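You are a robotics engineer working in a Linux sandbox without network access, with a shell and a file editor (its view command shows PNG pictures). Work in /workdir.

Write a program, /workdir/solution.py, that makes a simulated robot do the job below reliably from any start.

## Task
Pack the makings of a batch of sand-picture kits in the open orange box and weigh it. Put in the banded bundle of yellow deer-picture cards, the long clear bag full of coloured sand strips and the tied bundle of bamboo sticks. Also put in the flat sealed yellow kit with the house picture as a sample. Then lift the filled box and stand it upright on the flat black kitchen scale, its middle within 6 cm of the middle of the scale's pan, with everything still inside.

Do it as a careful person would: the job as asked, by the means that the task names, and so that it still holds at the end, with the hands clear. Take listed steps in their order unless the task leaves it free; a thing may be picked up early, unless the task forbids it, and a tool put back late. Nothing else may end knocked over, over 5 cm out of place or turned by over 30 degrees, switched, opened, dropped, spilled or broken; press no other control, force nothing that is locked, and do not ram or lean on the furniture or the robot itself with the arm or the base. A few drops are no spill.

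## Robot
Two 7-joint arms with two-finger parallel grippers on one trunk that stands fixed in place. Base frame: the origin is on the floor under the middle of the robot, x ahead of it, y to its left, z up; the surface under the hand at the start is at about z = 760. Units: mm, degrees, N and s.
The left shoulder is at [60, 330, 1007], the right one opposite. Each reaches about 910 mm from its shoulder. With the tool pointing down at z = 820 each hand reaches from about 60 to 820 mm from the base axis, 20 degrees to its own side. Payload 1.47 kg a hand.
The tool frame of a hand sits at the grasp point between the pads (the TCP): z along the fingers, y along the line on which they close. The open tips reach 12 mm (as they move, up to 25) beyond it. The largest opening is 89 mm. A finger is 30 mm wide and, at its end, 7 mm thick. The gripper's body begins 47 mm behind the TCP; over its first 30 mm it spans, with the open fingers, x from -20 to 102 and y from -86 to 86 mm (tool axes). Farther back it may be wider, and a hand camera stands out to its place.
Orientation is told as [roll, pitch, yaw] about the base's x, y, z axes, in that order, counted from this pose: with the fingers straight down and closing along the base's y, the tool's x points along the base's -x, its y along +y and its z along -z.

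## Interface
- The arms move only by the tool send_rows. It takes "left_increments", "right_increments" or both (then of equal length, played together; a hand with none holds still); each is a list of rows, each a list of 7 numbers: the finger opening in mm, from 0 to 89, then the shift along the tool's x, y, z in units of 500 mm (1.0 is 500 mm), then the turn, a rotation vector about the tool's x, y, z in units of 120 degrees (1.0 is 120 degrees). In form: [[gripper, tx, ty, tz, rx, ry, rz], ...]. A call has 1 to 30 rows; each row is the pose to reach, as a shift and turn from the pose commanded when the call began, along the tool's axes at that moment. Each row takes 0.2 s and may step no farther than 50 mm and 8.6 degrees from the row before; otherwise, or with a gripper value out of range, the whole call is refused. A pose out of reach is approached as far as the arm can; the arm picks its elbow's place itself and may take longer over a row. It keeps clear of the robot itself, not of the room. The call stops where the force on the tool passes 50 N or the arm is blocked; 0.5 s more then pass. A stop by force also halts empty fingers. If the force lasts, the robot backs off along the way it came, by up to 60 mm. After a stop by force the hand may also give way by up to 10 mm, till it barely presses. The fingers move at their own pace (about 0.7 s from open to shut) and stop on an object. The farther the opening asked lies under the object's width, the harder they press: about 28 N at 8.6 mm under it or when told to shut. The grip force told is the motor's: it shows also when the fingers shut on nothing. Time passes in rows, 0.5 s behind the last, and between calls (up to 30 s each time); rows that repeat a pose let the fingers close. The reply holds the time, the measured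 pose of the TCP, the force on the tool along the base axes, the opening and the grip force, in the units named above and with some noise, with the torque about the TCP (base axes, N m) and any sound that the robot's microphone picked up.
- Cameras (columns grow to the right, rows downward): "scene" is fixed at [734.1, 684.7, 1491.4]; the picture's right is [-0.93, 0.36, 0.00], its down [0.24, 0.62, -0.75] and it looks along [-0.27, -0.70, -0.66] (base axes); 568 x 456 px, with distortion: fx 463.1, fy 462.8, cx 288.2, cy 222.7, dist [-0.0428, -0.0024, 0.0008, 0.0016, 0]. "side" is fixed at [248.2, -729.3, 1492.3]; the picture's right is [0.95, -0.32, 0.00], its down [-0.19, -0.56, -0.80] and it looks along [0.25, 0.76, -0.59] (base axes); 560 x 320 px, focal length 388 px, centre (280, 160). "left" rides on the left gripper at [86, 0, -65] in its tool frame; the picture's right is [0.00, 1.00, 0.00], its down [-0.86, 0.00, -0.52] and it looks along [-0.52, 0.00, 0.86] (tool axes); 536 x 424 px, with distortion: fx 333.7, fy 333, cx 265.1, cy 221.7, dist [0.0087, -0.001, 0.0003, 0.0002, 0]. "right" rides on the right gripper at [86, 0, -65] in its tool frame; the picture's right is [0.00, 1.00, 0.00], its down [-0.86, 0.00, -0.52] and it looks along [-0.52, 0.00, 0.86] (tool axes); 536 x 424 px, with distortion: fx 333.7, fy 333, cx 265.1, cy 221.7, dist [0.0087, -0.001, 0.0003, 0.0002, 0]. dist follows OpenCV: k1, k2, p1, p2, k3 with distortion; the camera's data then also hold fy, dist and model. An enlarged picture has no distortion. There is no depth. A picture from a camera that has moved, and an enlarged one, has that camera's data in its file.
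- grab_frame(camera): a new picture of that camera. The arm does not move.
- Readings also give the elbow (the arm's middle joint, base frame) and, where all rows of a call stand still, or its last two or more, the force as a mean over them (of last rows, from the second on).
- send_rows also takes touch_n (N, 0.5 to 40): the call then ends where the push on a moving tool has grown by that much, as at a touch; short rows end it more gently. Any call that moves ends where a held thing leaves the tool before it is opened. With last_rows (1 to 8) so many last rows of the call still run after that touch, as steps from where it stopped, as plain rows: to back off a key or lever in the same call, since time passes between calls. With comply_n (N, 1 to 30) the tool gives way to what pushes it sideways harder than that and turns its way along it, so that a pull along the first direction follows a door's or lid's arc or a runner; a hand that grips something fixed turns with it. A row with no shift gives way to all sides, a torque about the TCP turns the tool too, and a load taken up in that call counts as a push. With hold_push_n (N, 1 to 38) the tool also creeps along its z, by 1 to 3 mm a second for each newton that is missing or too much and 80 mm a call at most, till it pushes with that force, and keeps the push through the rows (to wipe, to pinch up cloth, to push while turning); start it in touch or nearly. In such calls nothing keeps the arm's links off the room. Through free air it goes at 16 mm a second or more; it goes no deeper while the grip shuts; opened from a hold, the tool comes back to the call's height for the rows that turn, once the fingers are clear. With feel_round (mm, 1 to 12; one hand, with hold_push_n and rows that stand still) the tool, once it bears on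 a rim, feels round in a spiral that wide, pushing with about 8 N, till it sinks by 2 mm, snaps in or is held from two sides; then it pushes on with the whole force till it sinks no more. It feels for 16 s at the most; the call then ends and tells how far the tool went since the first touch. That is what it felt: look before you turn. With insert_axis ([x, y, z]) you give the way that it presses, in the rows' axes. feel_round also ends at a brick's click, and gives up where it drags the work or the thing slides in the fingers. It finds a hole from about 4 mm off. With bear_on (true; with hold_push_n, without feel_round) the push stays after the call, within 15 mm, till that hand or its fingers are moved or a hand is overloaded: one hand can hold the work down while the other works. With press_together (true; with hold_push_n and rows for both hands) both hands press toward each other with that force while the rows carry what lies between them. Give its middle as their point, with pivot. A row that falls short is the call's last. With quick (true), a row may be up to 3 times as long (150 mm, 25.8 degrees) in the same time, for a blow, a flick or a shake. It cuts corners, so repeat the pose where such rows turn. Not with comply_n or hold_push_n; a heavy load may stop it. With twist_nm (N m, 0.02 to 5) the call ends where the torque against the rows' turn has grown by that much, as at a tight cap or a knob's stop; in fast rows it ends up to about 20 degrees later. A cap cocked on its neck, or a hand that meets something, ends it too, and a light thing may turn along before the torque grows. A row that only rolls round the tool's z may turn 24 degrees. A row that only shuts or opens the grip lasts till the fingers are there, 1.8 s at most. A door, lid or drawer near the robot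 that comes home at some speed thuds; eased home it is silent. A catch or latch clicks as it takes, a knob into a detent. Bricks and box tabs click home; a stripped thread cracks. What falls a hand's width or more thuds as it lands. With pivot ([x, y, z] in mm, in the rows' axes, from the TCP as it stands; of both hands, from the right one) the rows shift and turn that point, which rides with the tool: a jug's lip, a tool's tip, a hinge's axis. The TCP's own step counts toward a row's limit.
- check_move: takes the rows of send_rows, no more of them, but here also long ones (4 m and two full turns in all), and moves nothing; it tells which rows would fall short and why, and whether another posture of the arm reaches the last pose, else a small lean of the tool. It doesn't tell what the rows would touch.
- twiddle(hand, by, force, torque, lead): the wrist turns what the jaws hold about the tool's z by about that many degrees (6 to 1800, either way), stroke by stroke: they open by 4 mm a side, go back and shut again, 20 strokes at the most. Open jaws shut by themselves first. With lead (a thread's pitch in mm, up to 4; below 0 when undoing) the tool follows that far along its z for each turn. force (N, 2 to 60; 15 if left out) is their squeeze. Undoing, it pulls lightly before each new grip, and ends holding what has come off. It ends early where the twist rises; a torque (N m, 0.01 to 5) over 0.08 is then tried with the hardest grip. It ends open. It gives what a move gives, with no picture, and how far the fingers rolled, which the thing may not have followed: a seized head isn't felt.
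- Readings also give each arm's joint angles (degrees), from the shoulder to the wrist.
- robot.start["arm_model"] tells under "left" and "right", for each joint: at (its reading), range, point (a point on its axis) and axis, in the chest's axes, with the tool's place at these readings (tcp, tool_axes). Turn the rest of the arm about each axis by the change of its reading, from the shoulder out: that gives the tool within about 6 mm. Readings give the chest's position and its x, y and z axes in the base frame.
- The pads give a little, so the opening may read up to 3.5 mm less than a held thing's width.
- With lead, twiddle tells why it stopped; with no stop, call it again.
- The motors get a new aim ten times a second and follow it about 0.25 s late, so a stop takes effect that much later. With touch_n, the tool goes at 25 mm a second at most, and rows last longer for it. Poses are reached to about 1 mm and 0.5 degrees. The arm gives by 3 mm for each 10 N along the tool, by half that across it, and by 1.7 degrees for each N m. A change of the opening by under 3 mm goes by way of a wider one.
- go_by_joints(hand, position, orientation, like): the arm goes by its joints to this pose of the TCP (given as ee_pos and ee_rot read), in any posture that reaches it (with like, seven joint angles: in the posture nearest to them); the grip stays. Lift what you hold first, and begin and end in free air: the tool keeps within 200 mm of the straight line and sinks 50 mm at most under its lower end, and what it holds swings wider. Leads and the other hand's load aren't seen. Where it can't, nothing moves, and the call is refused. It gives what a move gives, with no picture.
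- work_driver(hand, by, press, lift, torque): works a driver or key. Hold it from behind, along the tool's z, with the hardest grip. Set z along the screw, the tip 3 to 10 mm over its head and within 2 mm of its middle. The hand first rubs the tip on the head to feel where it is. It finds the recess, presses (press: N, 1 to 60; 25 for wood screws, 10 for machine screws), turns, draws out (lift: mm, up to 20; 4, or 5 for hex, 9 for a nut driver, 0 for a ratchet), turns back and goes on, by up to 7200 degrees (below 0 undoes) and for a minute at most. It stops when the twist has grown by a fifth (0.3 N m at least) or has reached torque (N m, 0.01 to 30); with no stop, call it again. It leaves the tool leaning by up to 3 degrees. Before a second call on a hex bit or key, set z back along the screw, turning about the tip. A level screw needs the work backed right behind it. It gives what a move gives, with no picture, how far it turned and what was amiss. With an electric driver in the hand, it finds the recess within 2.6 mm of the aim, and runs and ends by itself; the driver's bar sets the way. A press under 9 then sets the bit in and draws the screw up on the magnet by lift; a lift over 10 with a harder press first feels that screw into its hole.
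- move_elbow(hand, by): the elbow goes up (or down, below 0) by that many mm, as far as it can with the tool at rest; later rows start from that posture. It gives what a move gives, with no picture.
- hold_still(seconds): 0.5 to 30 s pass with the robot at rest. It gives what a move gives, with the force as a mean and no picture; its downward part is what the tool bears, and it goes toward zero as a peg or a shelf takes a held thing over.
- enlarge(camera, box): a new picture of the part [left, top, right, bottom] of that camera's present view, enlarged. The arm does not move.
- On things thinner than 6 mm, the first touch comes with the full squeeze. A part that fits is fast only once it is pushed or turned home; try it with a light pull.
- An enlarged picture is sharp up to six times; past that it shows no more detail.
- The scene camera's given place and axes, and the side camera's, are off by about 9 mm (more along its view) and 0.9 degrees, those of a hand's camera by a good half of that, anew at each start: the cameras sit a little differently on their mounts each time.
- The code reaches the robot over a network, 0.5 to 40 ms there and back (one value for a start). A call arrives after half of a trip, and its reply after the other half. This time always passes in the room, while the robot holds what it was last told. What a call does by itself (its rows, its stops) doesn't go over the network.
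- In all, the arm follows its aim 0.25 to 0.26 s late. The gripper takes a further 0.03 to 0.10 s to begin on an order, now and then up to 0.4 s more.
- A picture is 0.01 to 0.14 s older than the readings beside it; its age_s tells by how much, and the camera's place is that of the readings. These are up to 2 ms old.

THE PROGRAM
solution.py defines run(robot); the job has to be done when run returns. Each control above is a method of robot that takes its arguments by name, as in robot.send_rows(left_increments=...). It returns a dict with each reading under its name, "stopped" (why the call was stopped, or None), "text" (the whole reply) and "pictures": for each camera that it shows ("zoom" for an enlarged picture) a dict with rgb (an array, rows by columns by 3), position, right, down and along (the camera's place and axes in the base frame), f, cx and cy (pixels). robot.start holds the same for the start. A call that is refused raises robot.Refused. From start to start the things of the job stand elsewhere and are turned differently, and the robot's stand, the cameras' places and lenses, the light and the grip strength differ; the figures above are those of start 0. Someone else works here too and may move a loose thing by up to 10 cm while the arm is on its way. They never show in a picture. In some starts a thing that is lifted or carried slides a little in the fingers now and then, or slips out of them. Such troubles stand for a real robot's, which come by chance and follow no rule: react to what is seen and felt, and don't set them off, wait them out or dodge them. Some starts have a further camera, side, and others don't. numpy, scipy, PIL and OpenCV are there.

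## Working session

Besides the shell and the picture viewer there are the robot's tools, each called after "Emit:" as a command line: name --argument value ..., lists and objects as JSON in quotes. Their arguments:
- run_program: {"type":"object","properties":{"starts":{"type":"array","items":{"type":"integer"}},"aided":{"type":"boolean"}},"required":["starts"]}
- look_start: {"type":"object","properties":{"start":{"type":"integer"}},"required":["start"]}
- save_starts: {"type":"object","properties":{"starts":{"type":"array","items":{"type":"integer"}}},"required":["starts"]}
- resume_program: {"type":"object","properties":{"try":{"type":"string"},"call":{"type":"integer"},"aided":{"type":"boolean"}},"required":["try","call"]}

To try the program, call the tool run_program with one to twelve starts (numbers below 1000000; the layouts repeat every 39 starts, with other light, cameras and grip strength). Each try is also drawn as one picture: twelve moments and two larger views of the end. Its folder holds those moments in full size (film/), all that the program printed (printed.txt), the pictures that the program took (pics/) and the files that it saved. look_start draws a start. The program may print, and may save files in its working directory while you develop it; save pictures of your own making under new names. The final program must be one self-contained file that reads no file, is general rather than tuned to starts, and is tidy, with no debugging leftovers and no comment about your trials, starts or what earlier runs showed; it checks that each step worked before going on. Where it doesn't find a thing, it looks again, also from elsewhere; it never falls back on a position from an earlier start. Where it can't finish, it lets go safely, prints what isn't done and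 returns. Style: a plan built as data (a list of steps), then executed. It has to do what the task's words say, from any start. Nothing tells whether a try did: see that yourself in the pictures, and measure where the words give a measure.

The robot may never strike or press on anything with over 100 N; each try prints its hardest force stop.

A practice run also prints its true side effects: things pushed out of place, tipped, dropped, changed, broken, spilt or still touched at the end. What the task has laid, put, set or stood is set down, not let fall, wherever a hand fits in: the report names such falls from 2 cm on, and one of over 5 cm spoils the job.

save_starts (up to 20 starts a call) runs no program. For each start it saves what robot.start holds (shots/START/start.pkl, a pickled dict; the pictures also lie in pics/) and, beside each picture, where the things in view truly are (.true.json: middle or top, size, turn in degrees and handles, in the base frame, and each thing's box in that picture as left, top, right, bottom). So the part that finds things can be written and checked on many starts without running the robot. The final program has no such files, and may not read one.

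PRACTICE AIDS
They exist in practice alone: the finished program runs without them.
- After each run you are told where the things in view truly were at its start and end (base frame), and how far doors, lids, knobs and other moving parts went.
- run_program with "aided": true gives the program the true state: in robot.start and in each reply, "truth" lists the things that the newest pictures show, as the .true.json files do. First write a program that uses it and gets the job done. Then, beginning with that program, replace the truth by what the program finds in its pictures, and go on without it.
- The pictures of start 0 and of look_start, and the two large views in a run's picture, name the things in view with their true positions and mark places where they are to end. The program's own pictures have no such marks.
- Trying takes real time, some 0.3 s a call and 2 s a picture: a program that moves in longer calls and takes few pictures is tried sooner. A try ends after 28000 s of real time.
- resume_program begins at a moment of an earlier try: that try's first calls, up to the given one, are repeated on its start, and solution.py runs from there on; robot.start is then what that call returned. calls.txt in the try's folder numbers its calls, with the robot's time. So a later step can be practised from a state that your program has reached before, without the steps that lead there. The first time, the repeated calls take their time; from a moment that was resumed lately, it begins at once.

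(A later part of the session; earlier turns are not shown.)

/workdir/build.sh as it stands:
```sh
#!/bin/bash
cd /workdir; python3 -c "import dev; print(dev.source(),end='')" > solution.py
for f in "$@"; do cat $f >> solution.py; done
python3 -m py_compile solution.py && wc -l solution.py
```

Emit:
run_program --starts '[52,53,54,55,56,57,58,59,60,61,62,63]'

```text
start 52: the program ran to its end; ended at 357 s after 164 calls; force stops 0; side effects: none; picture: runs/018_start52/film.png
truly, at the start (base frame, mm): card bundle middle [460.0, -300.0, 770.0], turned -22.0 degrees; orange delivery box middle [790.0, 40.0, 815.0], turned -90.0 degrees; bag of sand strips middle [471.0, -82.0, 772.0], turned 1.0 degrees; stick bundle middle [731.0, 289.0, 792.0], turned -148.0 degrees; stiff sealed kit middle [596.0, 150.0, 764.0], turned -40.0 degrees; kitchen scale pan top [768.0, -240.0, 778.0], turned -90.0 degrees
truly, at the end (base frame, mm): card bundle middle [792.0, -238.0, 792.0], turned -129.0 degrees; orange delivery box middle [779.0, -239.0, 833.0], turned -90.0 degrees; bag of sand strips middle [782.0, -257.0, 814.0], turned -33.0 degrees; stick bundle middle [824.0, -300.0, 814.0], turned 145.0 degrees; stiff sealed kit middle [780.0, -215.0, 830.0], turned -2.0 degrees; kitchen scale pan top [768.0, -240.0, 778.0], turned -90.0 degrees
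truly, parts that move: kitchen scale tare button slides from 0 (shut) to 2 (open) mm: -0 at the start, -0 to -0 on the way, -0 at the end
Done: find the things on the table
Trying to put the bundle of deer cards in the box: the cards slipped out of the fingers
Done: put the bundle of deer cards in the box
Done: put the bag of sand strips in the box
Done: put the bundle of bamboo sticks in the box
Done: put the sealed house kit in the box
Done: stand the filled box on the scale

start 53: the program ran to its end; ended at 338 s after 142 calls; force stops 0; side effects: none; picture: runs/018_start53/film.png
truly, at the start (base frame, mm): card bundle middle [442.0, -269.0, 770.0], turned -59.0 degrees; orange delivery box middle [665.0, 35.0, 815.0], turned -28.0 degrees; bag of sand strips middle [404.0, 13.0, 772.0], turned 82.0 degrees; stick bundle middle [715.0, 310.0, 792.0], turned -67.0 degrees; stiff sealed kit middle [401.0, 160.0, 764.0], turned 76.0 degrees; kitchen scale pan top [668.0, -240.0, 778.0], turned -90.0 degrees; kitchen scale tare button middle [564.0, -295.0, 779.0], slid to -0.0 (shut 0.0, open 2.0)
truly, at the end (base frame, mm): card bundle middle [674.0, -246.0, 792.0], turned 42.0 degrees; orange delivery box middle [675.0, -241.0, 833.0], turned -90.0 degrees; bag of sand strips middle [677.0, -235.0, 814.0], turned 152.0 degrees; stick bundle middle [716.0, -293.0, 814.0], turned 175.0 degrees; stiff sealed kit middle [677.0, -200.0, 830.0], turned 2.0 degrees; kitchen scale pan top [668.0, -240.0, 778.0], turned -90.0 degrees; kitchen scale tare button middle [564.0, -295.0, 779.0], slid to -0.0 (shut 0.0, open 2.0); marker pen middle [605.0, -600.0, 769.0], turned -78.0 degrees
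truly, parts that move: kitchen scale tare button slides from 0 (shut) to 2 (open) mm: -0 at the start, -0 to -0 on the way, -0 at the end
Done: find the things on the table
Done: put the bundle of deer cards in the box
Done: put the bag of sand strips in the box
Done: put the bundle of bamboo sticks in the box
Done: put the sealed house kit in the box
Done: stand the filled box on the scale

start 54: the program ran to its end; ended at 366 s after 162 calls; force stops 0; side effects: none; picture: runs/018_start54/film.png
truly, at the start (base frame, mm): card bundle middle [501.0, -321.0, 770.0], turned -139.0 degrees; orange delivery box middle [752.0, 70.0, 815.0], turned 4.0 degrees; bag of sand strips middle [373.0, 10.0, 772.0], turned 4.0 degrees; stick bundle middle [616.0, 208.0, 792.0], turned 161.0 degrees; stiff sealed kit middle [403.0, 357.0, 764.0], turned 49.0 degrees; kitchen scale pan top [718.0, -240.0, 778.0], turned -90.0 degrees
truly, at the end (base frame, mm): card bundle middle [735.0, -219.0, 792.0], turned 131.0 degrees; orange delivery box middle [728.0, -242.0, 833.0], turned -90.0 degrees; bag of sand strips middle [728.0, -239.0, 814.0], turned -29.0 degrees; stick bundle middle [777.0, -302.0, 814.0], turned -166.0 degrees; stiff sealed kit middle [726.0, -207.0, 830.0], turned -179.0 degrees; kitchen scale pan top [718.0, -240.0, 778.0], turned -90.0 degrees
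truly, parts that move: kitchen scale tare button slides from 0 (shut) to 2 (open) mm: -0 at the start, -0 to -0 on the way, -0 at the end
Done: find the things on the table
Done: put the bundle of deer cards in the box
Done: put the bag of sand strips in the box
Done: put the bundle of bamboo sticks in the box
Trying to put the sealed house kit in the box: the kit has moved
Done: put the sealed house kit in the box
Done: stand the filled box on the scale

start 55: the program ran to its end; ended at 554 s after 241 calls; force stops 0; side effects: scale was pushed out of place; picture: runs/018_start55/film.png
truly, at the start (base frame, mm): card bundle middle [396.0, -240.0, 770.0], turned -40.0 degrees; orange delivery box middle [690.0, 40.0, 815.0], turned -90.0 degrees; bag of sand strips middle [394.0, -35.0, 772.0], turned -176.0 degrees; stick bundle middle [560.0, 295.0, 792.0], turned 101.0 degrees; stiff sealed kit middle [351.0, 178.0, 764.0], turned 105.0 degrees; kitchen scale pan top [668.0, -240.0, 778.0], turned -90.0 degrees; kitchen scale tare button middle [564.0, -295.0, 779.0], slid to -0.0 (shut 0.0, open 2.0)
truly, at the end (base frame, mm): card bundle middle [719.0, -357.0, 792.0], turned 63.0 degrees; orange delivery box middle [697.0, -319.0, 833.0], turned -79.0 degrees; bag of sand strips middle [720.0, -348.0, 814.0], turned -169.0 degrees; stick bundle middle [784.0, -402.0, 814.0], turned 86.0 degrees; stiff sealed kit middle [714.0, -368.0, 830.0], turned 25.0 degrees; kitchen scale pan top [689.0, -319.0, 778.0], turned -78.0 degrees; kitchen scale tare button middle [599.0, -394.0, 779.0], slid to -0.0 (shut 0.0, open 2.0); marker pen middle [605.0, -600.0, 769.0], turned -78.0 degrees
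truly, parts that move: kitchen scale tare button slides from 0 (shut) to 2 (open) mm: -0 at the start, -0 to -0 on the way, -0 at the end
Done: find the things on the table
Trying to put the bundle of deer cards in the box: the cards has moved
Trying to put the bundle of deer cards in the box: the cards slipped out of the fingers
Done: put the bundle of deer cards in the box
Done: put the bag of sand strips in the box
Done: put the bundle of bamboo sticks in the box
Trying to put the sealed house kit in the box: the kit slipped out of the fingers
Done: put the sealed house kit in the box
Trying to stand the filled box on the scale: the right arm fell short
Done: stand the filled box on the scale

start 56: the program ran to its end; ended at 361 s after 149 calls; force stops 0; side effects: none; picture: runs/018_start56/film.png
truly, at the start (base frame, mm): card bundle middle [347.0, -204.0, 770.0], turned -64.0 degrees; orange delivery box middle [648.0, -61.0, 815.0], turned -93.0 degrees; bag of sand strips middle [419.0, 20.0, 772.0], turned 10.0 degrees; stick bundle middle [587.0, 182.0, 792.0], turned 101.0 degrees; stiff sealed kit middle [460.0, 356.0, 764.0], turned 34.0 degrees; kitchen scale pan top [668.0, -290.0, 778.0], turned -90.0 degrees
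truly, at the end (base frame, mm): card bundle middle [679.0, -288.0, 792.0], turned -37.0 degrees; orange delivery box middle [676.0, -288.0, 833.0], turned -90.0 degrees; bag of sand strips middle [677.0, -291.0, 814.0], turned 28.0 degrees; stick bundle middle [720.0, -230.0, 814.0], turned -122.0 degrees; stiff sealed kit middle [678.0, -319.0, 830.0], turned -1.0 degrees; kitchen scale tare button middle [564.0, -345.0, 779.0], slid to -0.0 (shut 0.0, open 2.0)
truly, parts that move: kitchen scale tare button slides from 0 (shut) to 2 (open) mm: -0 at the start, -0 to -0 on the way, -0 at the end
Done: find the things on the table
Done: put the bundle of deer cards in the box
Done: put the bag of sand strips in the box
Done: put the bundle of bamboo sticks in the box
Done: put the sealed house kit in the box
Done: stand the filled box on the scale

start 57: the program ran to its end; ended at 358 s after 158 calls; force stops 0; side effects: none; picture: runs/018_start57/film.png
truly, at the start (base frame, mm): card bundle middle [400.0, -239.0, 770.0], turned -94.0 degrees; orange delivery box middle [738.0, 127.0, 815.0], turned 82.0 degrees; bag of sand strips middle [468.0, 52.0, 772.0], turned -46.0 degrees; stick bundle middle [587.0, 261.0, 792.0], turned 160.0 degrees; stiff sealed kit middle [456.0, 313.0, 764.0], turned 101.0 degrees; kitchen scale pan top [668.0, -240.0, 778.0], turned -90.0 degrees
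truly, at the end (base frame, mm): card bundle middle [681.0, -257.0, 792.0], turned -133.0 degrees; orange delivery box middle [675.0, -240.0, 833.0], turned 90.0 degrees; bag of sand strips middle [677.0, -245.0, 814.0], turned -153.0 degrees; stick bundle middle [719.0, -177.0, 814.0], turned -111.0 degrees; stiff sealed kit middle [676.0, -265.0, 830.0], turned -1.0 degrees; kitchen scale pan top [668.0, -240.0, 778.0], turned -90.0 degrees; kitchen scale tare button middle [564.0, -295.0, 779.0], slid to -0.0 (shut 0.0, open 2.0); marker pen middle [605.0, -600.0, 769.0], turned -78.0 degrees
truly, parts that move: kitchen scale tare button slides from 0 (shut) to 2 (open) mm: -0 at the start, -0 to -0 on the way, -0 at the end
Done: find the things on the table
Done: put the bundle of deer cards in the box
Trying to put the bag of sand strips in the box: the bag has moved
Done: put the bag of sand strips in the box
Done: put the bundle of bamboo sticks in the box
Done: put the sealed house kit in the box
Done: stand the filled box on the scale

start 58: the program ran to its end; ended at 496 s after 221 calls; force stops 0; side effects: none; picture: runs/018_start58/film.png
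truly, at the start (base frame, mm): card bundle middle [386.0, -253.0, 770.0], turned 96.0 degrees; orange delivery box middle [689.0, 40.0, 815.0], turned -83.0 degrees; bag of sand strips middle [498.0, 4.0, 772.0], turned -11.0 degrees; stick bundle middle [616.0, 244.0, 792.0], turned -107.0 degrees; stiff sealed kit middle [457.0, 217.0, 764.0], turned 38.0 degrees; kitchen scale pan top [668.0, -290.0, 778.0], turned -90.0 degrees; kitchen scale tare button middle [564.0, -345.0, 779.0], slid to -0.0 (shut 0.0, open 2.0)
truly, at the end (base frame, mm): card bundle middle [679.0, -288.0, 792.0], turned 40.0 degrees; orange delivery box middle [677.0, -289.0, 833.0], turned -90.0 degrees; bag of sand strips middle [680.0, -290.0, 814.0], turned 27.0 degrees; stick bundle middle [636.0, -360.0, 814.0], turned -159.0 degrees; stiff sealed kit middle [678.0, -261.0, 830.0], turned 0.0 degrees; kitchen scale pan top [668.0, -290.0, 778.0], turned -90.0 degrees; kitchen scale tare button middle [564.0, -345.0, 779.0], slid to -0.0 (shut 0.0, open 2.0)
truly, parts that move: kitchen scale tare button slides from 0 (shut) to 2 (open) mm: -0 at the start, -0 to -0 on the way, -0 at the end
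Done: find the things on the table
Trying to put the bundle of deer cards in the box: the cards slipped out of the fingers
Trying to put the bundle of deer cards in the box: the cards slipped out of the fingers
Done: put the bundle of deer cards in the box
Done: put the bag of sand strips in the box
Trying to put the bundle of bamboo sticks in the box: the left hand had no way with the sticks
Done: put the bundle of bamboo sticks in the box
Done: put the sealed house kit in the box
Done: stand the filled box on the scale

start 59: the program ran to its end; ended at 314 s after 138 calls; force stops 0; side effects: none; picture: runs/018_start59/film.png
truly, at the start (base frame, mm): card bundle middle [407.0, -318.0, 770.0], turned -164.0 degrees; orange delivery box middle [712.0, -20.0, 815.0], turned 171.0 degrees; bag of sand strips middle [431.0, 86.0, 772.0], turned -156.0 degrees; stick bundle middle [637.0, 278.0, 792.0], turned -5.0 degrees; stiff sealed kit middle [509.0, 237.0, 764.0], turned 1.0 degrees; kitchen scale pan top [718.0, -240.0, 778.0], turned -90.0 degrees
truly, at the end (base frame, mm): card bundle middle [728.0, -238.0, 792.0], turned 136.0 degrees; orange delivery box middle [726.0, -238.0, 833.0], turned 90.0 degrees; bag of sand strips middle [727.0, -222.0, 814.0], turned -149.0 degrees; stick bundle middle [693.0, -304.0, 814.0], turned 128.0 degrees; stiff sealed kit middle [726.0, -205.0, 830.0], turned 179.0 degrees; kitchen scale pan top [718.0, -240.0, 778.0], turned -90.0 degrees
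truly, parts that move: kitchen scale tare button slides from 0 (shut) to 2 (open) mm: -0 at the start, -0 to -0 on the way, -0 at the end
Done: find the things on the table
Done: put the bundle of deer cards in the box
Done: put the bag of sand strips in the box
Done: put the bundle of bamboo sticks in the box
Done: put the sealed house kit in the box
Done: stand the filled box on the scale

start 60: the program ran to its end; ended at 335 s after 144 calls; force stops 0; side effects: none; picture: runs/018_start60/film.png
truly, at the start (base frame, mm): card bundle middle [373.0, -166.0, 770.0], turned 71.0 degrees; orange delivery box middle [723.0, 25.0, 815.0], turned 84.0 degrees; bag of sand strips middle [405.0, 18.0, 772.0], turned -165.0 degrees; stick bundle middle [789.0, 261.0, 792.0], turned -44.0 degrees; stiff sealed kit middle [453.0, 330.0, 764.0], turned -158.0 degrees; kitchen scale pan top [668.0, -290.0, 778.0], turned -90.0 degrees; kitchen scale tare button middle [564.0, -345.0, 779.0], slid to -0.0 (shut 0.0, open 2.0)
truly, at the end (base frame, mm): card bundle middle [679.0, -294.0, 792.0], turned 41.0 degrees; orange delivery box middle [677.0, -291.0, 833.0], turned 90.0 degrees; bag of sand strips middle [678.0, -290.0, 814.0], turned -147.0 degrees; stick bundle middle [721.0, -218.0, 814.0], turned 61.0 degrees; stiff sealed kit middle [681.0, -294.0, 830.0], turned -62.0 degrees; kitchen scale pan top [668.0, -290.0, 778.0], turned -90.0 degrees; kitchen scale tare button middle [564.0, -345.0, 779.0], slid to -0.0 (shut 0.0, open 2.0)
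truly, parts that move: kitchen scale tare button slides from 0 (shut) to 2 (open) mm: -0 at the start, -0 to -0 on the way, -0 at the end
Done: find the things on the table
Done: put the bundle of deer cards in the box
Done: put the bag of sand strips in the box
Done: put the bundle of bamboo sticks in the box
Done: put the sealed house kit in the box
Done: stand the filled box on the scale

start 61: the program ran to its end; ended at 364 s after 147 calls; force stops 0; side effects: none; picture: runs/018_start61/film.png
truly, at the start (base frame, mm): card bundle middle [396.0, -124.0, 770.0], turned 176.0 degrees; orange delivery box middle [671.0, 96.0, 815.0], turned 161.0 degrees; bag of sand strips middle [393.0, 68.0, 772.0], turned 112.0 degrees; stick bundle middle [594.0, 291.0, 792.0], turned 180.0 degrees; stiff sealed kit middle [374.0, 356.0, 764.0], turned -44.0 degrees; kitchen scale pan top [668.0, -240.0, 778.0], turned -90.0 degrees; kitchen scale tare button middle [564.0, -295.0, 779.0], slid to -0.0 (shut 0.0, open 2.0)
truly, at the end (base frame, mm): card bundle middle [675.0, -239.0, 792.0], turned 143.0 degrees; orange delivery box middle [674.0, -240.0, 833.0], turned 90.0 degrees; bag of sand strips middle [671.0, -238.0, 814.0], turned 26.0 degrees; stick bundle middle [717.0, -190.0, 814.0], turned -47.0 degrees; stiff sealed kit middle [675.0, -276.0, 830.0], turned 179.0 degrees; kitchen scale pan top [668.0, -240.0, 778.0], turned -90.0 degrees; kitchen scale tare button middle [564.0, -295.0, 779.0], slid to -0.0 (shut 0.0, open 2.0); marker pen middle [605.0, -600.0, 769.0], turned -78.0 degrees
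truly, parts that move: kitchen scale tare button slides from 0 (shut) to 2 (open) mm: -0 at the start, -0 to -0 on the way, -0 at the end
Done: find the things on the table
Done: put the bundle of deer cards in the box
Done: put the bag of sand strips in the box
Done: put the bundle of bamboo sticks in the box
Done: put the sealed house kit in the box
Done: stand the filled box on the scale

start 62: the program ran to its end; ended at 1170 s after 603 calls; force stops 0; side effects: none; picture: runs/018_start62/film.png
truly, at the start (base frame, mm): card bundle middle [400.0, -240.0, 770.0], turned 120.0 degrees; orange delivery box middle [738.0, 144.0, 815.0], turned -93.0 degrees; bag of sand strips middle [482.0, 37.0, 772.0], turned 157.0 degrees; stick bundle middle [768.0, 338.0, 792.0], turned 122.0 degrees; stiff sealed kit middle [517.0, 393.0, 764.0], turned 45.0 degrees; kitchen scale pan top [718.0, -190.0, 778.0], turned -90.0 degrees
truly, at the end (base frame, mm): card bundle middle [730.0, -189.0, 792.0], turned -142.0 degrees; orange delivery box middle [728.0, -189.0, 833.0], turned -91.0 degrees; bag of sand strips middle [726.0, -195.0, 814.0], turned -151.0 degrees; stick bundle middle [796.0, -270.0, 817.0], turned -148.0 degrees; stiff sealed kit middle [735.0, -192.0, 830.0], turned -91.0 degrees; kitchen scale pan top [718.0, -190.0, 778.0], turned -90.0 degrees
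truly, parts that move: kitchen scale tare button slides from 0 (shut) to 2 (open) mm: -0 at the start, -0 to -0 on the way, -0 at the end; sealer timer turns from -120 (shut) to 120 (open) degrees: -51.4 at the start, -51.4 to -51.4 on the way, -51.4 at the end; sealer arm turns from -20 (shut) to 0 (open) degrees: -20 at the start, -20 to -20 on the way, -20 at the end; reset key slides from 0 (shut) to 1 (open) mm: -0 at the start, -0 to -0 on the way, -0 at the end; start key slides from 0 (shut) to 1 (open) mm: -0 at the start, -0 to -0 on the way, -0 at the end
Done: find the things on the table
Trying to put the bundle of deer cards in the box: the cards slipped out of the fingers
Done: put the bundle of deer cards in the box
Done: put the bag of sand strips in the box
Trying to put the bundle of bamboo sticks in the box: the left hand had no way with the sticks
Trying to put the bundle of bamboo sticks in the box: the sticks slipped out of the fingers
Trying to put the bundle of bamboo sticks in the box: the sticks is nowhere to be seen
Done: put the sealed house kit in the box
Trying to put the bundle of bamboo sticks in the box: the sticks is not seen where it was
Trying to put the bundle of bamboo sticks in the box: the sticks is not seen where it was
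Trying to put the bundle of bamboo sticks in the box: the sticks is not seen where it was
Trying to put the bundle of bamboo sticks in the box: the sticks is not seen where it was
Trying to put the bundle of bamboo sticks in the box: the left hand had no way with the sticks
Trying to put the bundle of bamboo sticks in the box: the sticks slipped out of the fingers
Trying to put the bundle of bamboo sticks in the box: the sticks is not seen where it was
Trying to put the bundle of bamboo sticks in the box: the sticks is not seen where it was
Done: put the bundle of bamboo sticks in the box
Done: stand the filled box on the scale

start 63: the program ran to its end; ended at 316 s after 139 calls; force stops 0; side effects: none; picture: runs/018_start63/film.png
truly, at the start (base frame, mm): card bundle middle [409.0, -134.0, 770.0], turned 180.0 degrees; orange delivery box middle [757.0, 96.0, 815.0], turned -4.0 degrees; bag of sand strips middle [484.0, 129.0, 772.0], turned -103.0 degrees; stick bundle middle [816.0, 317.0, 792.0], turned -22.0 degrees; stiff sealed kit middle [529.0, 321.0, 764.0], turned -158.0 degrees; kitchen scale pan top [718.0, -240.0, 778.0], turned -90.0 degrees; kitchen scale tare button middle [614.0, -295.0, 779.0], slid to -0.0 (shut 0.0, open 2.0)
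truly, at the end (base frame, mm): card bundle middle [719.0, -242.0, 792.0], turned 40.0 degrees; orange delivery box middle [725.0, -242.0, 833.0], turned -90.0 degrees; bag of sand strips middle [721.0, -246.0, 814.0], turned 153.0 degrees; stick bundle middle [765.0, -308.0, 814.0], turned -23.0 degrees; stiff sealed kit middle [723.0, -216.0, 830.0], turned -179.0 degrees; kitchen scale pan top [718.0, -240.0, 778.0], turned -90.0 degrees
truly, parts that move: kitchen scale tare button slides from 0 (shut) to 2 (open) mm: -0 at the start, -0 to -0 on the way, -0 at the end
Done: find the things on the table
Done: put the bundle of deer cards in the box
Done: put the bag of sand strips in the box
Done: put the bundle of bamboo sticks in the box
Done: put the sealed house kit in the box
Done: stand the filled box on the scale
```

```bash
cd /workdir && cp solution.py fallback_018.py && ls runs/018_start55 runs/018_start55/film && tail -45 runs/018_start55/calls.txt | cut -c1-220
```

```text
runs/018_start55:
calls.txt
film
film.png
pics
printed.txt
solution.py

runs/018_start55/film:
00_0s.png
01_26s.png
02_56s.png
03_84s.png
04_110s.png
05_145s.png
06_181s.png
07_229s.png
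08_292s.png
09_365s.png
10_460s.png
11_554s.png
197 446.5 s send_rows
198 446.5 s grab_frame
199 450.4 s send_rows
200 452.1 s send_rows
201 454.6 s send_rows
202 459.9 s send_rows
203 463.2 s send_rows
204 464.7 s send_rows
205 466.2 s send_rows
206 471.2 s send_rows
207 475.5 s send_rows
208 475.5 s grab_frame
209 477.2 s send_rows
210 477.2 s grab_frame
211 479.6 s send_rows
212 479.6 s grab_frame
213 483.1 s send_rows
214 483.1 s grab_frame
215 487.4 s go_by_joints
216 491.8 s send_rows
217 491.8 s grab_frame
218 494.9 s send_rows
219 494.9 s grab_frame
220 501.2 s send_rows
221 504.2 s send_rows
222 504.2 s grab_frame
223 504.2 s check_move
224 507.1 s send_rows
225 507.1 s grab_frame
226 511.2 s send_rows
227 512.9 s send_rows
228 515.5 s send_rows
229 522.6 s send_rows
230 525.3 s send_rows
231 528.0 s send_rows
232 530.2 s send_rows
233 532.4 s send_rows
234 536.5 s send_rows
235 536.5 s grab_frame
236 540.5 s send_rows
237 540.5 s grab_frame
238 544.8 s send_rows
239 544.8 s grab_frame
240 550.5 s go_by_joints
241 553.9 s go_by_joints
```

View /workdir/runs/018_start55/film.png

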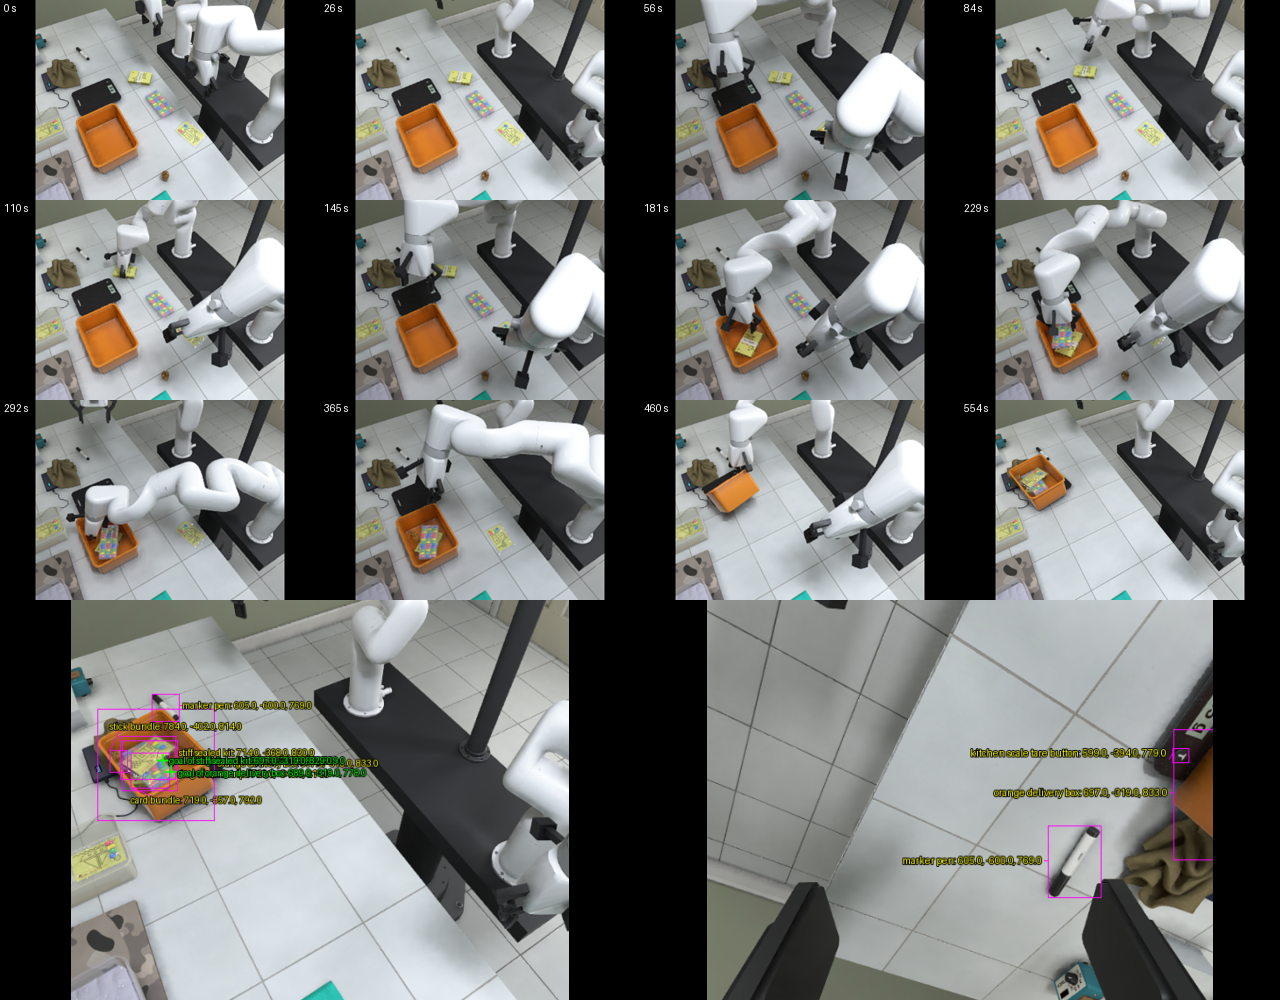

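View /workdir/runs/018_start55/film/10_460s.png

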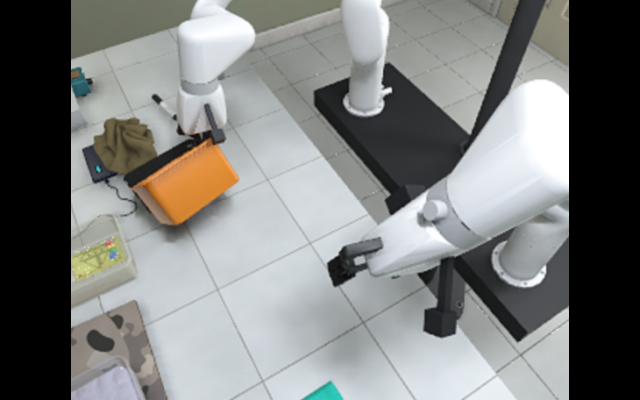

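```bash
cd /workdir && ./build.sh devlog.py devlog2.py; sed -n 185,200p runs/018_start55/calls.txt; head -3 runs/018_start55/calls.txt
```

```text
1769 solution.py
185 421.1 s send_rows
186 424.6 s send_rows
187 424.6 s grab_frame
188 427.2 s go_by_joints
189 432.5 s send_rows
190 432.5 s grab_frame
191 435.1 s send_rows
192 435.1 s grab_frame
193 441.7 s send_rows
194 443.4 s send_rows
195 443.4 s grab_frame
196 443.4 s check_move
197 446.5 s send_rows
198 446.5 s grab_frame
199 450.4 s send_rows
200 452.1 s send_rows
1 2.4 s go_by_joints
2 4.5 s go_by_joints
3 7.2 s send_rows
```

Emit:
run_program --starts '[55,62]' --aided true

```text
start 55: the program ran to its end; ended at 478 s after 200 calls; force stops 0; side effects: scale was pushed out of place; picture: runs/019_start55/film.png
truly, at the start (base frame, mm): card bundle middle [396.0, -240.0, 770.0], turned -40.0 degrees; orange delivery box middle [690.0, 40.0, 815.0], turned -90.0 degrees; bag of sand strips middle [394.0, -35.0, 772.0], turned -176.0 degrees; stick bundle middle [560.0, 295.0, 792.0], turned 101.0 degrees; stiff sealed kit middle [351.0, 178.0, 764.0], turned 105.0 degrees; kitchen scale pan top [668.0, -240.0, 778.0], turned -90.0 degrees; kitchen scale tare button middle [564.0, -295.0, 779.0], slid to -0.0 (shut 0.0, open 2.0)
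truly, at the end (base frame, mm): card bundle middle [705.0, -336.0, 792.0], turned 53.0 degrees; orange delivery box middle [686.0, -295.0, 833.0], turned -83.0 degrees; bag of sand strips middle [701.0, -321.0, 814.0], turned -5.0 degrees; stick bundle middle [632.0, -380.0, 796.0], turned 10.0 degrees; stiff sealed kit middle [728.0, -335.0, 830.0], turned -83.0 degrees; kitchen scale pan top [677.0, -295.0, 778.0], turned -83.0 degrees; kitchen scale tare button middle [580.0, -362.0, 779.0], slid to -0.0 (shut 0.0, open 2.0); marker pen middle [605.0, -600.0, 769.0], turned -78.0 degrees
truly, parts that move: kitchen scale tare button slides from 0 (shut) to 2 (open) mm: -0 at the start, -0 to -0 on the way, -0 at the end

start 62: the program ran to its end; ended at 412 s after 174 calls; force stops 0; side effects: none; picture: runs/019_start62/film.png
truly, at the start (base frame, mm): card bundle middle [400.0, -240.0, 770.0], turned 120.0 degrees; orange delivery box middle [738.0, 144.0, 815.0], turned -93.0 degrees; bag of sand strips middle [482.0, 37.0, 772.0], turned 157.0 degrees; stick bundle middle [768.0, 338.0, 792.0], turned 122.0 degrees; stiff sealed kit middle [517.0, 393.0, 764.0], turned 45.0 degrees; kitchen scale pan top [718.0, -190.0, 778.0], turned -90.0 degrees
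truly, at the end (base frame, mm): card bundle middle [733.0, -208.0, 792.0], turned -132.0 degrees; orange delivery box middle [725.0, -189.0, 833.0], turned -90.0 degrees; bag of sand strips middle [725.0, -186.0, 814.0], turned 149.0 degrees; stick bundle middle [678.0, -148.0, 814.0], turned -17.0 degrees; stiff sealed kit middle [750.0, -165.0, 830.0], turned -89.0 degrees; kitchen scale pan top [718.0, -190.0, 778.0], turned -90.0 degrees
truly, parts that move: kitchen scale tare button slides from 0 (shut) to 2 (open) mm: -0 at the start, -0 to -0 on the way, -0 at the end
```

```bash
cd /workdir && grep -v "grab_ [a-z]*$" runs/019_start55/log.txt | cut -c1-330 | tail -62 | head -52
```

```text
147 send_ t354.7 r n21 [638.2,40.8,1110.5] [0.1,24.5,-179.8] F[0.0,0.9,-0.8] w88.3 f0.1 q[19,31,29,60,-32,73,47]
  ~ spot box 0.95 0.94 [690.9  40.6 815. ]
  ~ record box[690.9, 40.6, 815.0] h90 s0
149 send_ t358.7 r n17 [547.9,-295.1,1098.6] [19.4,22.5,-80.0] F[0.9,-0.3,0.2] w88.3 f0.1 q[-20,-9,12,112,31,67,-114]
  ~ spot scale 0.92 0.90 [ 651.6 -241.6  769. ]
  ~ record scale[651.6, -241.6, 769.0] h0 s0
151 send_ t365.1 l n27 [499.7,362.2,1159.4] [15.0,-15.0,-135.1] F[0.3,0.9,0.7] w88.7 f0.0 q[-26,-2,10,89,20,98,32]
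152 send_ t367.2 l n8 [546.5,329.6,1181.7] [19.1,-19.0,-91.6] F[-0.3,-0.4,-1.0] w88.7 f0.0 q[-30,-10,17,99,26,76,76]
154 check every row is in reach
155 send_ t370.9 r n12 [601.1,40.0,928.2] [0.0,0.2,-90.8] F[-0.1,0.3,-0.2] w34.4 f0.0 q[17,42,27,65,-18,75,-45]
  ~ spot box 0.53 0.75 [692.4  39.7 815. ]
  ~ spot box 0.47 0.67 [692.2  38.8 815. ]
  ~ box_has_moved False
157 send_ t375.1 r n17 touch [601.9,41.4,858.1] [0.0,0.2,-90.3] F[0.5,-0.1,0.0] w34.4 f0.1 q[17,46,26,72,-20,66,-45]
158 send_ t376.8 r n4 [602.5,41.7,859.5] [1.4,0.2,-90.2] F[1.7,-0.3,2.1] w10.0 f27.4 q[17,45,25,73,-20,64,-44] >> box[692,40,816]y-90t0
159 send_ t379.5 r n10 [601.0,41.4,927.5] [7.4,-0.1,-90.2] F[-1.0,0.2,-2.6] w10.3 f27.9 q[17,36,25,77,-22,64,-42] >> cards[669,33,795]y40t15 box[676,39,835]y-90t15 bag[682,33,814]y-25t15 sticks[621,74,830]y31t15 kit[695,31,826]y-96t15
160 send_ t384.8 r n24 [587.8,-233.0,934.3] [8.1,2.9,-89.5] F[-2.9,9.3,7.0] w10.9 f27.7 q[-10,9,20,114,-2,48,-78] >> cards[669,-154,835]y44t59 box[662,-170,893]y-78t59 bag[674,-163,860]y9t59 sticks[597,-198,809]y90t147 kit[702,-179,851]y-78t59 scale[677,-295,778]y-83t0
# Trying to stand the filled box on the scale: the right arm fell short
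161 send_ t388.1 r n14 [603.2,30.3,907.1] [1.2,-2.9,-90.9] F[0.3,-1.6,-2.7] w10.1 f28.0 q[20,42,22,68,-18,73,-45] >> cards[702,-4,785]y46t6 box[691,35,830]y-91t6 bag[700,9,808]y-12t6 sticks[621,-40,789]y20t94 kit[727,-11,821]y-91t6
162 send_ t390.3 r n11 touch [601.1,40.2,888.2] [0.8,-1.1,-89.9] F[-1.2,-1.0,-2.1] w10.1 f27.9 q[20,43,22,70,-18,69,-46] STOP stopped in row 8 (right hand): the force on the tool changed by as much as  >> cards[705,-1,774]y47t0 box[691,41,815]y-90t0 bag[702,14,796]y-11t0 sticks[625,-38,779]y-4t88 kit[728,-4,812]y-90t0
  ~ lower high 30.2
163 send_ t391.8 r n4 [601.2,40.3,888.1] [0.5,-1.5,-89.9] F[-0.5,0.2,-0.3] w21.6 f0.0 q[20,44,22,69,-18,70,-46]
164 send_ t393.4 r n5 [601.4,40.8,925.1] [0.6,-1.5,-89.9] F[0.7,0.0,-0.3] w21.6 f0.0 q[21,42,23,65,-17,75,-47]
165 send_ t397.6 r n18 [328.4,-479.8,1079.0] [0.2,-0.3,-60.1] F[0.2,-0.2,0.2] w88.6 f0.0 q[-13,-34,-10,128,-6,84,-142]
166 send_ t402.9 l n24 [653.4,74.4,1185.2] [-0.2,24.2,137.9] F[-0.2,0.1,0.1] w88.7 f0.1 q[-7,24,40,63,-10,74,-13]
168 send_ t404.4 l n5 [643.8,36.4,1160.6] [-0.3,24.2,152.9] F[0.7,-0.2,0.0] w88.7 f0.1 q[0,21,37,69,-16,68,7]
170 send_ t406.8 l n9 [556.2,-22.1,1134.8] [-24.1,21.4,113.3] F[-0.3,-0.9,0.0] w88.7 f0.0 q[-1,4,42,96,-20,51,-13]
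172 send_ t410.4 l n15 [639.2,144.6,1134.8] [24.6,20.9,-167.5] F[-0.4,1.1,-0.8] w88.7 f0.0 q[-15,4,30,96,14,51,16]
  ~ examine box [691.  12. 815.] -> box[692.1, 40.7, 815.0] h90 s0 0.98 True
  ~ record box[692.1, 40.7, 815.0] h90 s0
174 go_by t414.5 l n0 [329.7,479.6,1080.0] [-0.1,0.0,60.0] F[-0.7,0.0,0.2] w88.7 f0.1 q[-15,-33,-9,128,-5,85,-143]
175 send_ t418.4 r n17 [647.4,13.6,1110.3] [-0.5,24.1,-148.4] F[0.6,-0.1,-0.4] w88.6 f0.1 q[14,24,21,71,-9,61,3]
  ~ spot box 0.95 0.93 [692.9  40.5 815. ]
  ~ record box[692.9, 40.5, 815.0] h90 s0
177 send_ t422.1 r n12 [540.4,-294.3,1097.7] [19.8,24.7,-87.3] F[-0.2,0.0,0.1] w88.6 f0.0 q[-12,-13,5,117,31,62,-107]
  ~ spot scale 0.99 0.97 [ 660.6 -298.8  769. ]
  ~ record scale[660.6, -298.8, 769.0] h7 s0
179 send_ t428.4 l n27 [499.9,369.2,1156.5] [6.5,-16.2,-135.6] F[-0.7,0.2,0.2] w88.7 f0.0 q[-26,4,14,80,13,105,35]
180 send_ t430.9 l n10 [558.8,332.4,1182.7] [9.4,-22.3,-78.7] F[0.5,1.0,-0.1] w88.7 f0.0 q[-24,-3,13,90,22,83,91]
182 check every row is in reach
183 send_ t433.9 r n12 [604.1,40.4,927.9] [0.1,0.0,-90.0] F[-0.1,0.0,0.4] w33.6 f0.0 q[21,42,20,64,-14,75,-48]
  ~ spot box 0.49 0.69 [692.8  45.4 815. ]
  ~ spot box 0.46 0.66 [693.5  42.5 815. ]
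  ~ box_has_moved False
185 send_ t437.8 r n16 touch [601.4,39.8,857.5] [0.0,0.0,-89.5] F[-1.6,-1.1,0.1] w33.6 f0.0 q[21,44,20,72,-15,65,-48]
186 send_ t439.5 r n4 [602.0,40.3,858.9] [1.4,0.0,-89.6] F[0.0,-0.6,3.1] w9.9 f28.2 q[21,43,20,74,-16,63,-47]
187 send_ t442.0 r n10 [604.1,40.0,927.1] [7.6,0.1,-89.5] F[1.2,1.2,-5.3] w9.9 f28.2 q[21,35,19,77,-17,63,-45] >> cards[697,-1,832]y47t6 box[687,42,875]y-90t6 bag[697,14,855]y-11t6 sticks[618,-38,844]y1t89 kit[724,-3,867]y-89t6
188 send_ t447.9 r n27 [595.9,-305.8,927.4] [8.8,-0.3,-83.8] F[-1.0,0.4,-5.7] w9.9 f27.5 q[-8,9,10,115,-2,47,-92] >> cards[692,-336,829]y53t6 box[678,-295,872]y-84t6 bag[691,-321,852]y-5t6 sticks[619,-380,841]y16t90 kit[720,-336,864]y-84t6
189 send_ t450.6 r n11 touch [596.5,-307.4,886.2] [9.8,0.0,-83.0] F[0.0,-1.0,-2.8] w10.4 f27.4 q[-8,11,10,119,-2,39,-93] >> cards[700,-335,795]y54t2 box[683,-295,837]y-83t2 bag[697,-320,817]y-4t2 sticks[627,-379,801]y15t90 kit[725,-335,832]y-83t2
190 send_ t453.0 r n11 touch [597.6,-306.8,879.4] [9.6,-0.4,-83.0] F[-0.9,0.0,-1.1] w10.4 f27.2 q[-7,12,10,119,-3,38,-92] STOP stopped in row 9 (right hand): the force on the tool changed by as much as  >> cards[705,-336,792]y54t0 box[686,-295,833]y-83t0 bag[700,-321,814]y-5t0 sticks[631,-380,796]y10t88 kit[728,-336,830]y-83t0
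  ~ lower high 3.4
191 send_ t454.5 r n4 [597.7,-306.6,879.1] [8.5,0.3,-83.2] F[-0.4,0.4,1.0] w33.7 f0.0 q[-8,13,10,118,-2,40,-93]
```

```bash
cd /workdir && for d in runs/016_* runs/017_* runs/019_*; do echo "$d: $(grep -o 'box\[[^]]*\]y-\?[0-9]*t[0-9]*' $d/log.txt | tail -7 | tr '\n' ' ')"; done | cut -c1-250
```

```text
runs/016_start1: box[778,38,876]y-90t13 box[767,-242,877]y-90t12 box[774,-241,838]y-90t4 box[779,-240,833]y-90t0 
runs/016_start10: box[681,104,874]y-91t14 box[660,-243,878]y-90t13 box[675,-241,837]y-90t2 box[680,-242,833]y-90t0 
runs/016_start16: box[674,43,871]y-90t15 box[662,-240,873]y-90t14 box[676,-238,837]y-90t2 box[677,-238,834]y-90t0 
runs/016_start2: box[718,-44,838]y-74t17 box[725,-42,815]y-74t0 box[723,-43,816]y-74t0 box[709,-48,872]y-74t15 box[709,-289,868]y-90t15 box[724,-291,835]y-90t1 box[726,-291,833]y-90t0 
runs/016_start3: box[726,39,872]y-90t14 box[712,-240,873]y-90t14 box[724,-239,836]y-90t2 box[728,-239,833]y-90t0 
runs/016_start9: box[676,-13,873]y-90t15 box[665,-290,876]y-90t13 box[676,-291,837]y-90t2 box[678,-291,833]y-90t0 
runs/017_start40: box[792,40,816]y-90t1 box[785,41,875]y-90t5 box[739,-89,827]y-82t6 box[732,-93,874]y-83t6 box[771,-240,874]y-90t6 box[777,-239,836]y-90t2 box[778,-239,833]y-90t0 
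runs/017_start41: box[734,-40,874]y-74t6 box[720,-289,868]y-90t7 box[727,-287,834]y-89t1 
runs/017_start42: box[736,44,875]y-90t6 box[721,-239,876]y-90t4 box[724,-239,837]y-90t3 box[725,-237,833]y-90t0 
runs/017_start43: box[683,-8,873]y-90t6 box[672,-290,878]y-90t4 box[672,-288,836]y-90t2 box[674,-288,833]y-90t0 
runs/017_start44: box[748,-5,874]y-89t6 box[719,-289,870]y-90t6 box[724,-290,835]y-90t1 box[726,-290,833]y-90t0 
runs/017_start45: box[733,40,872]y-90t6 box[721,-240,875]y-90t5 box[721,-240,837]y-90t3 box[724,-241,833]y-90t0 
runs/017_start46: box[689,14,874]y-74t6 box[721,-289,872]y-90t6 box[725,-291,835]y-90t1 box[727,-289,833]y-90t0 
runs/017_start47: box[739,-35,816]y77t1 box[734,-34,872]y77t6 box[719,-288,875]y90t5 box[722,-287,836]y91t2 box[725,-288,833]y91t0 
runs/017_start48: box[684,-11,872]y-90t6 box[672,-288,878]y-90t4 box[674,-290,836]y-90t2 box[675,-289,833]y-90t0 
runs/017_start49: box[687,104,873]y-91t6 box[672,-241,879]y-90t4 box[673,-239,837]y-90t2 box[677,-239,833]y-90t0 
runs/017_start50: box[683,-11,874]y-90t6 box[669,-291,869]y-90t7 box[675,-290,834]y-90t0 
runs/017_start51: box[652,113,876]y1t5 box[644,-172,878]y-90t4 box[723,-287,878]y-90t4 box[722,-287,838]y-90t3 box[726,-287,833]y-90t0 
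runs/019_start55: box[662,-170,893]y-78t59 box[691,35,830]y-91t6 box[691,41,815]y-90t0 box[687,42,875]y-90t6 box[678,-295,872]y-84t6 box[683,-295,837]y-83t2 box[686,-295,833]y-83t0 
runs/019_start62: box[737,144,815]y-93t0 box[733,144,873]y-93t5 box[722,-190,877]y-90t4 box[723,-189,836]y-90t2 box[725,-189,833]y-90t0 
```

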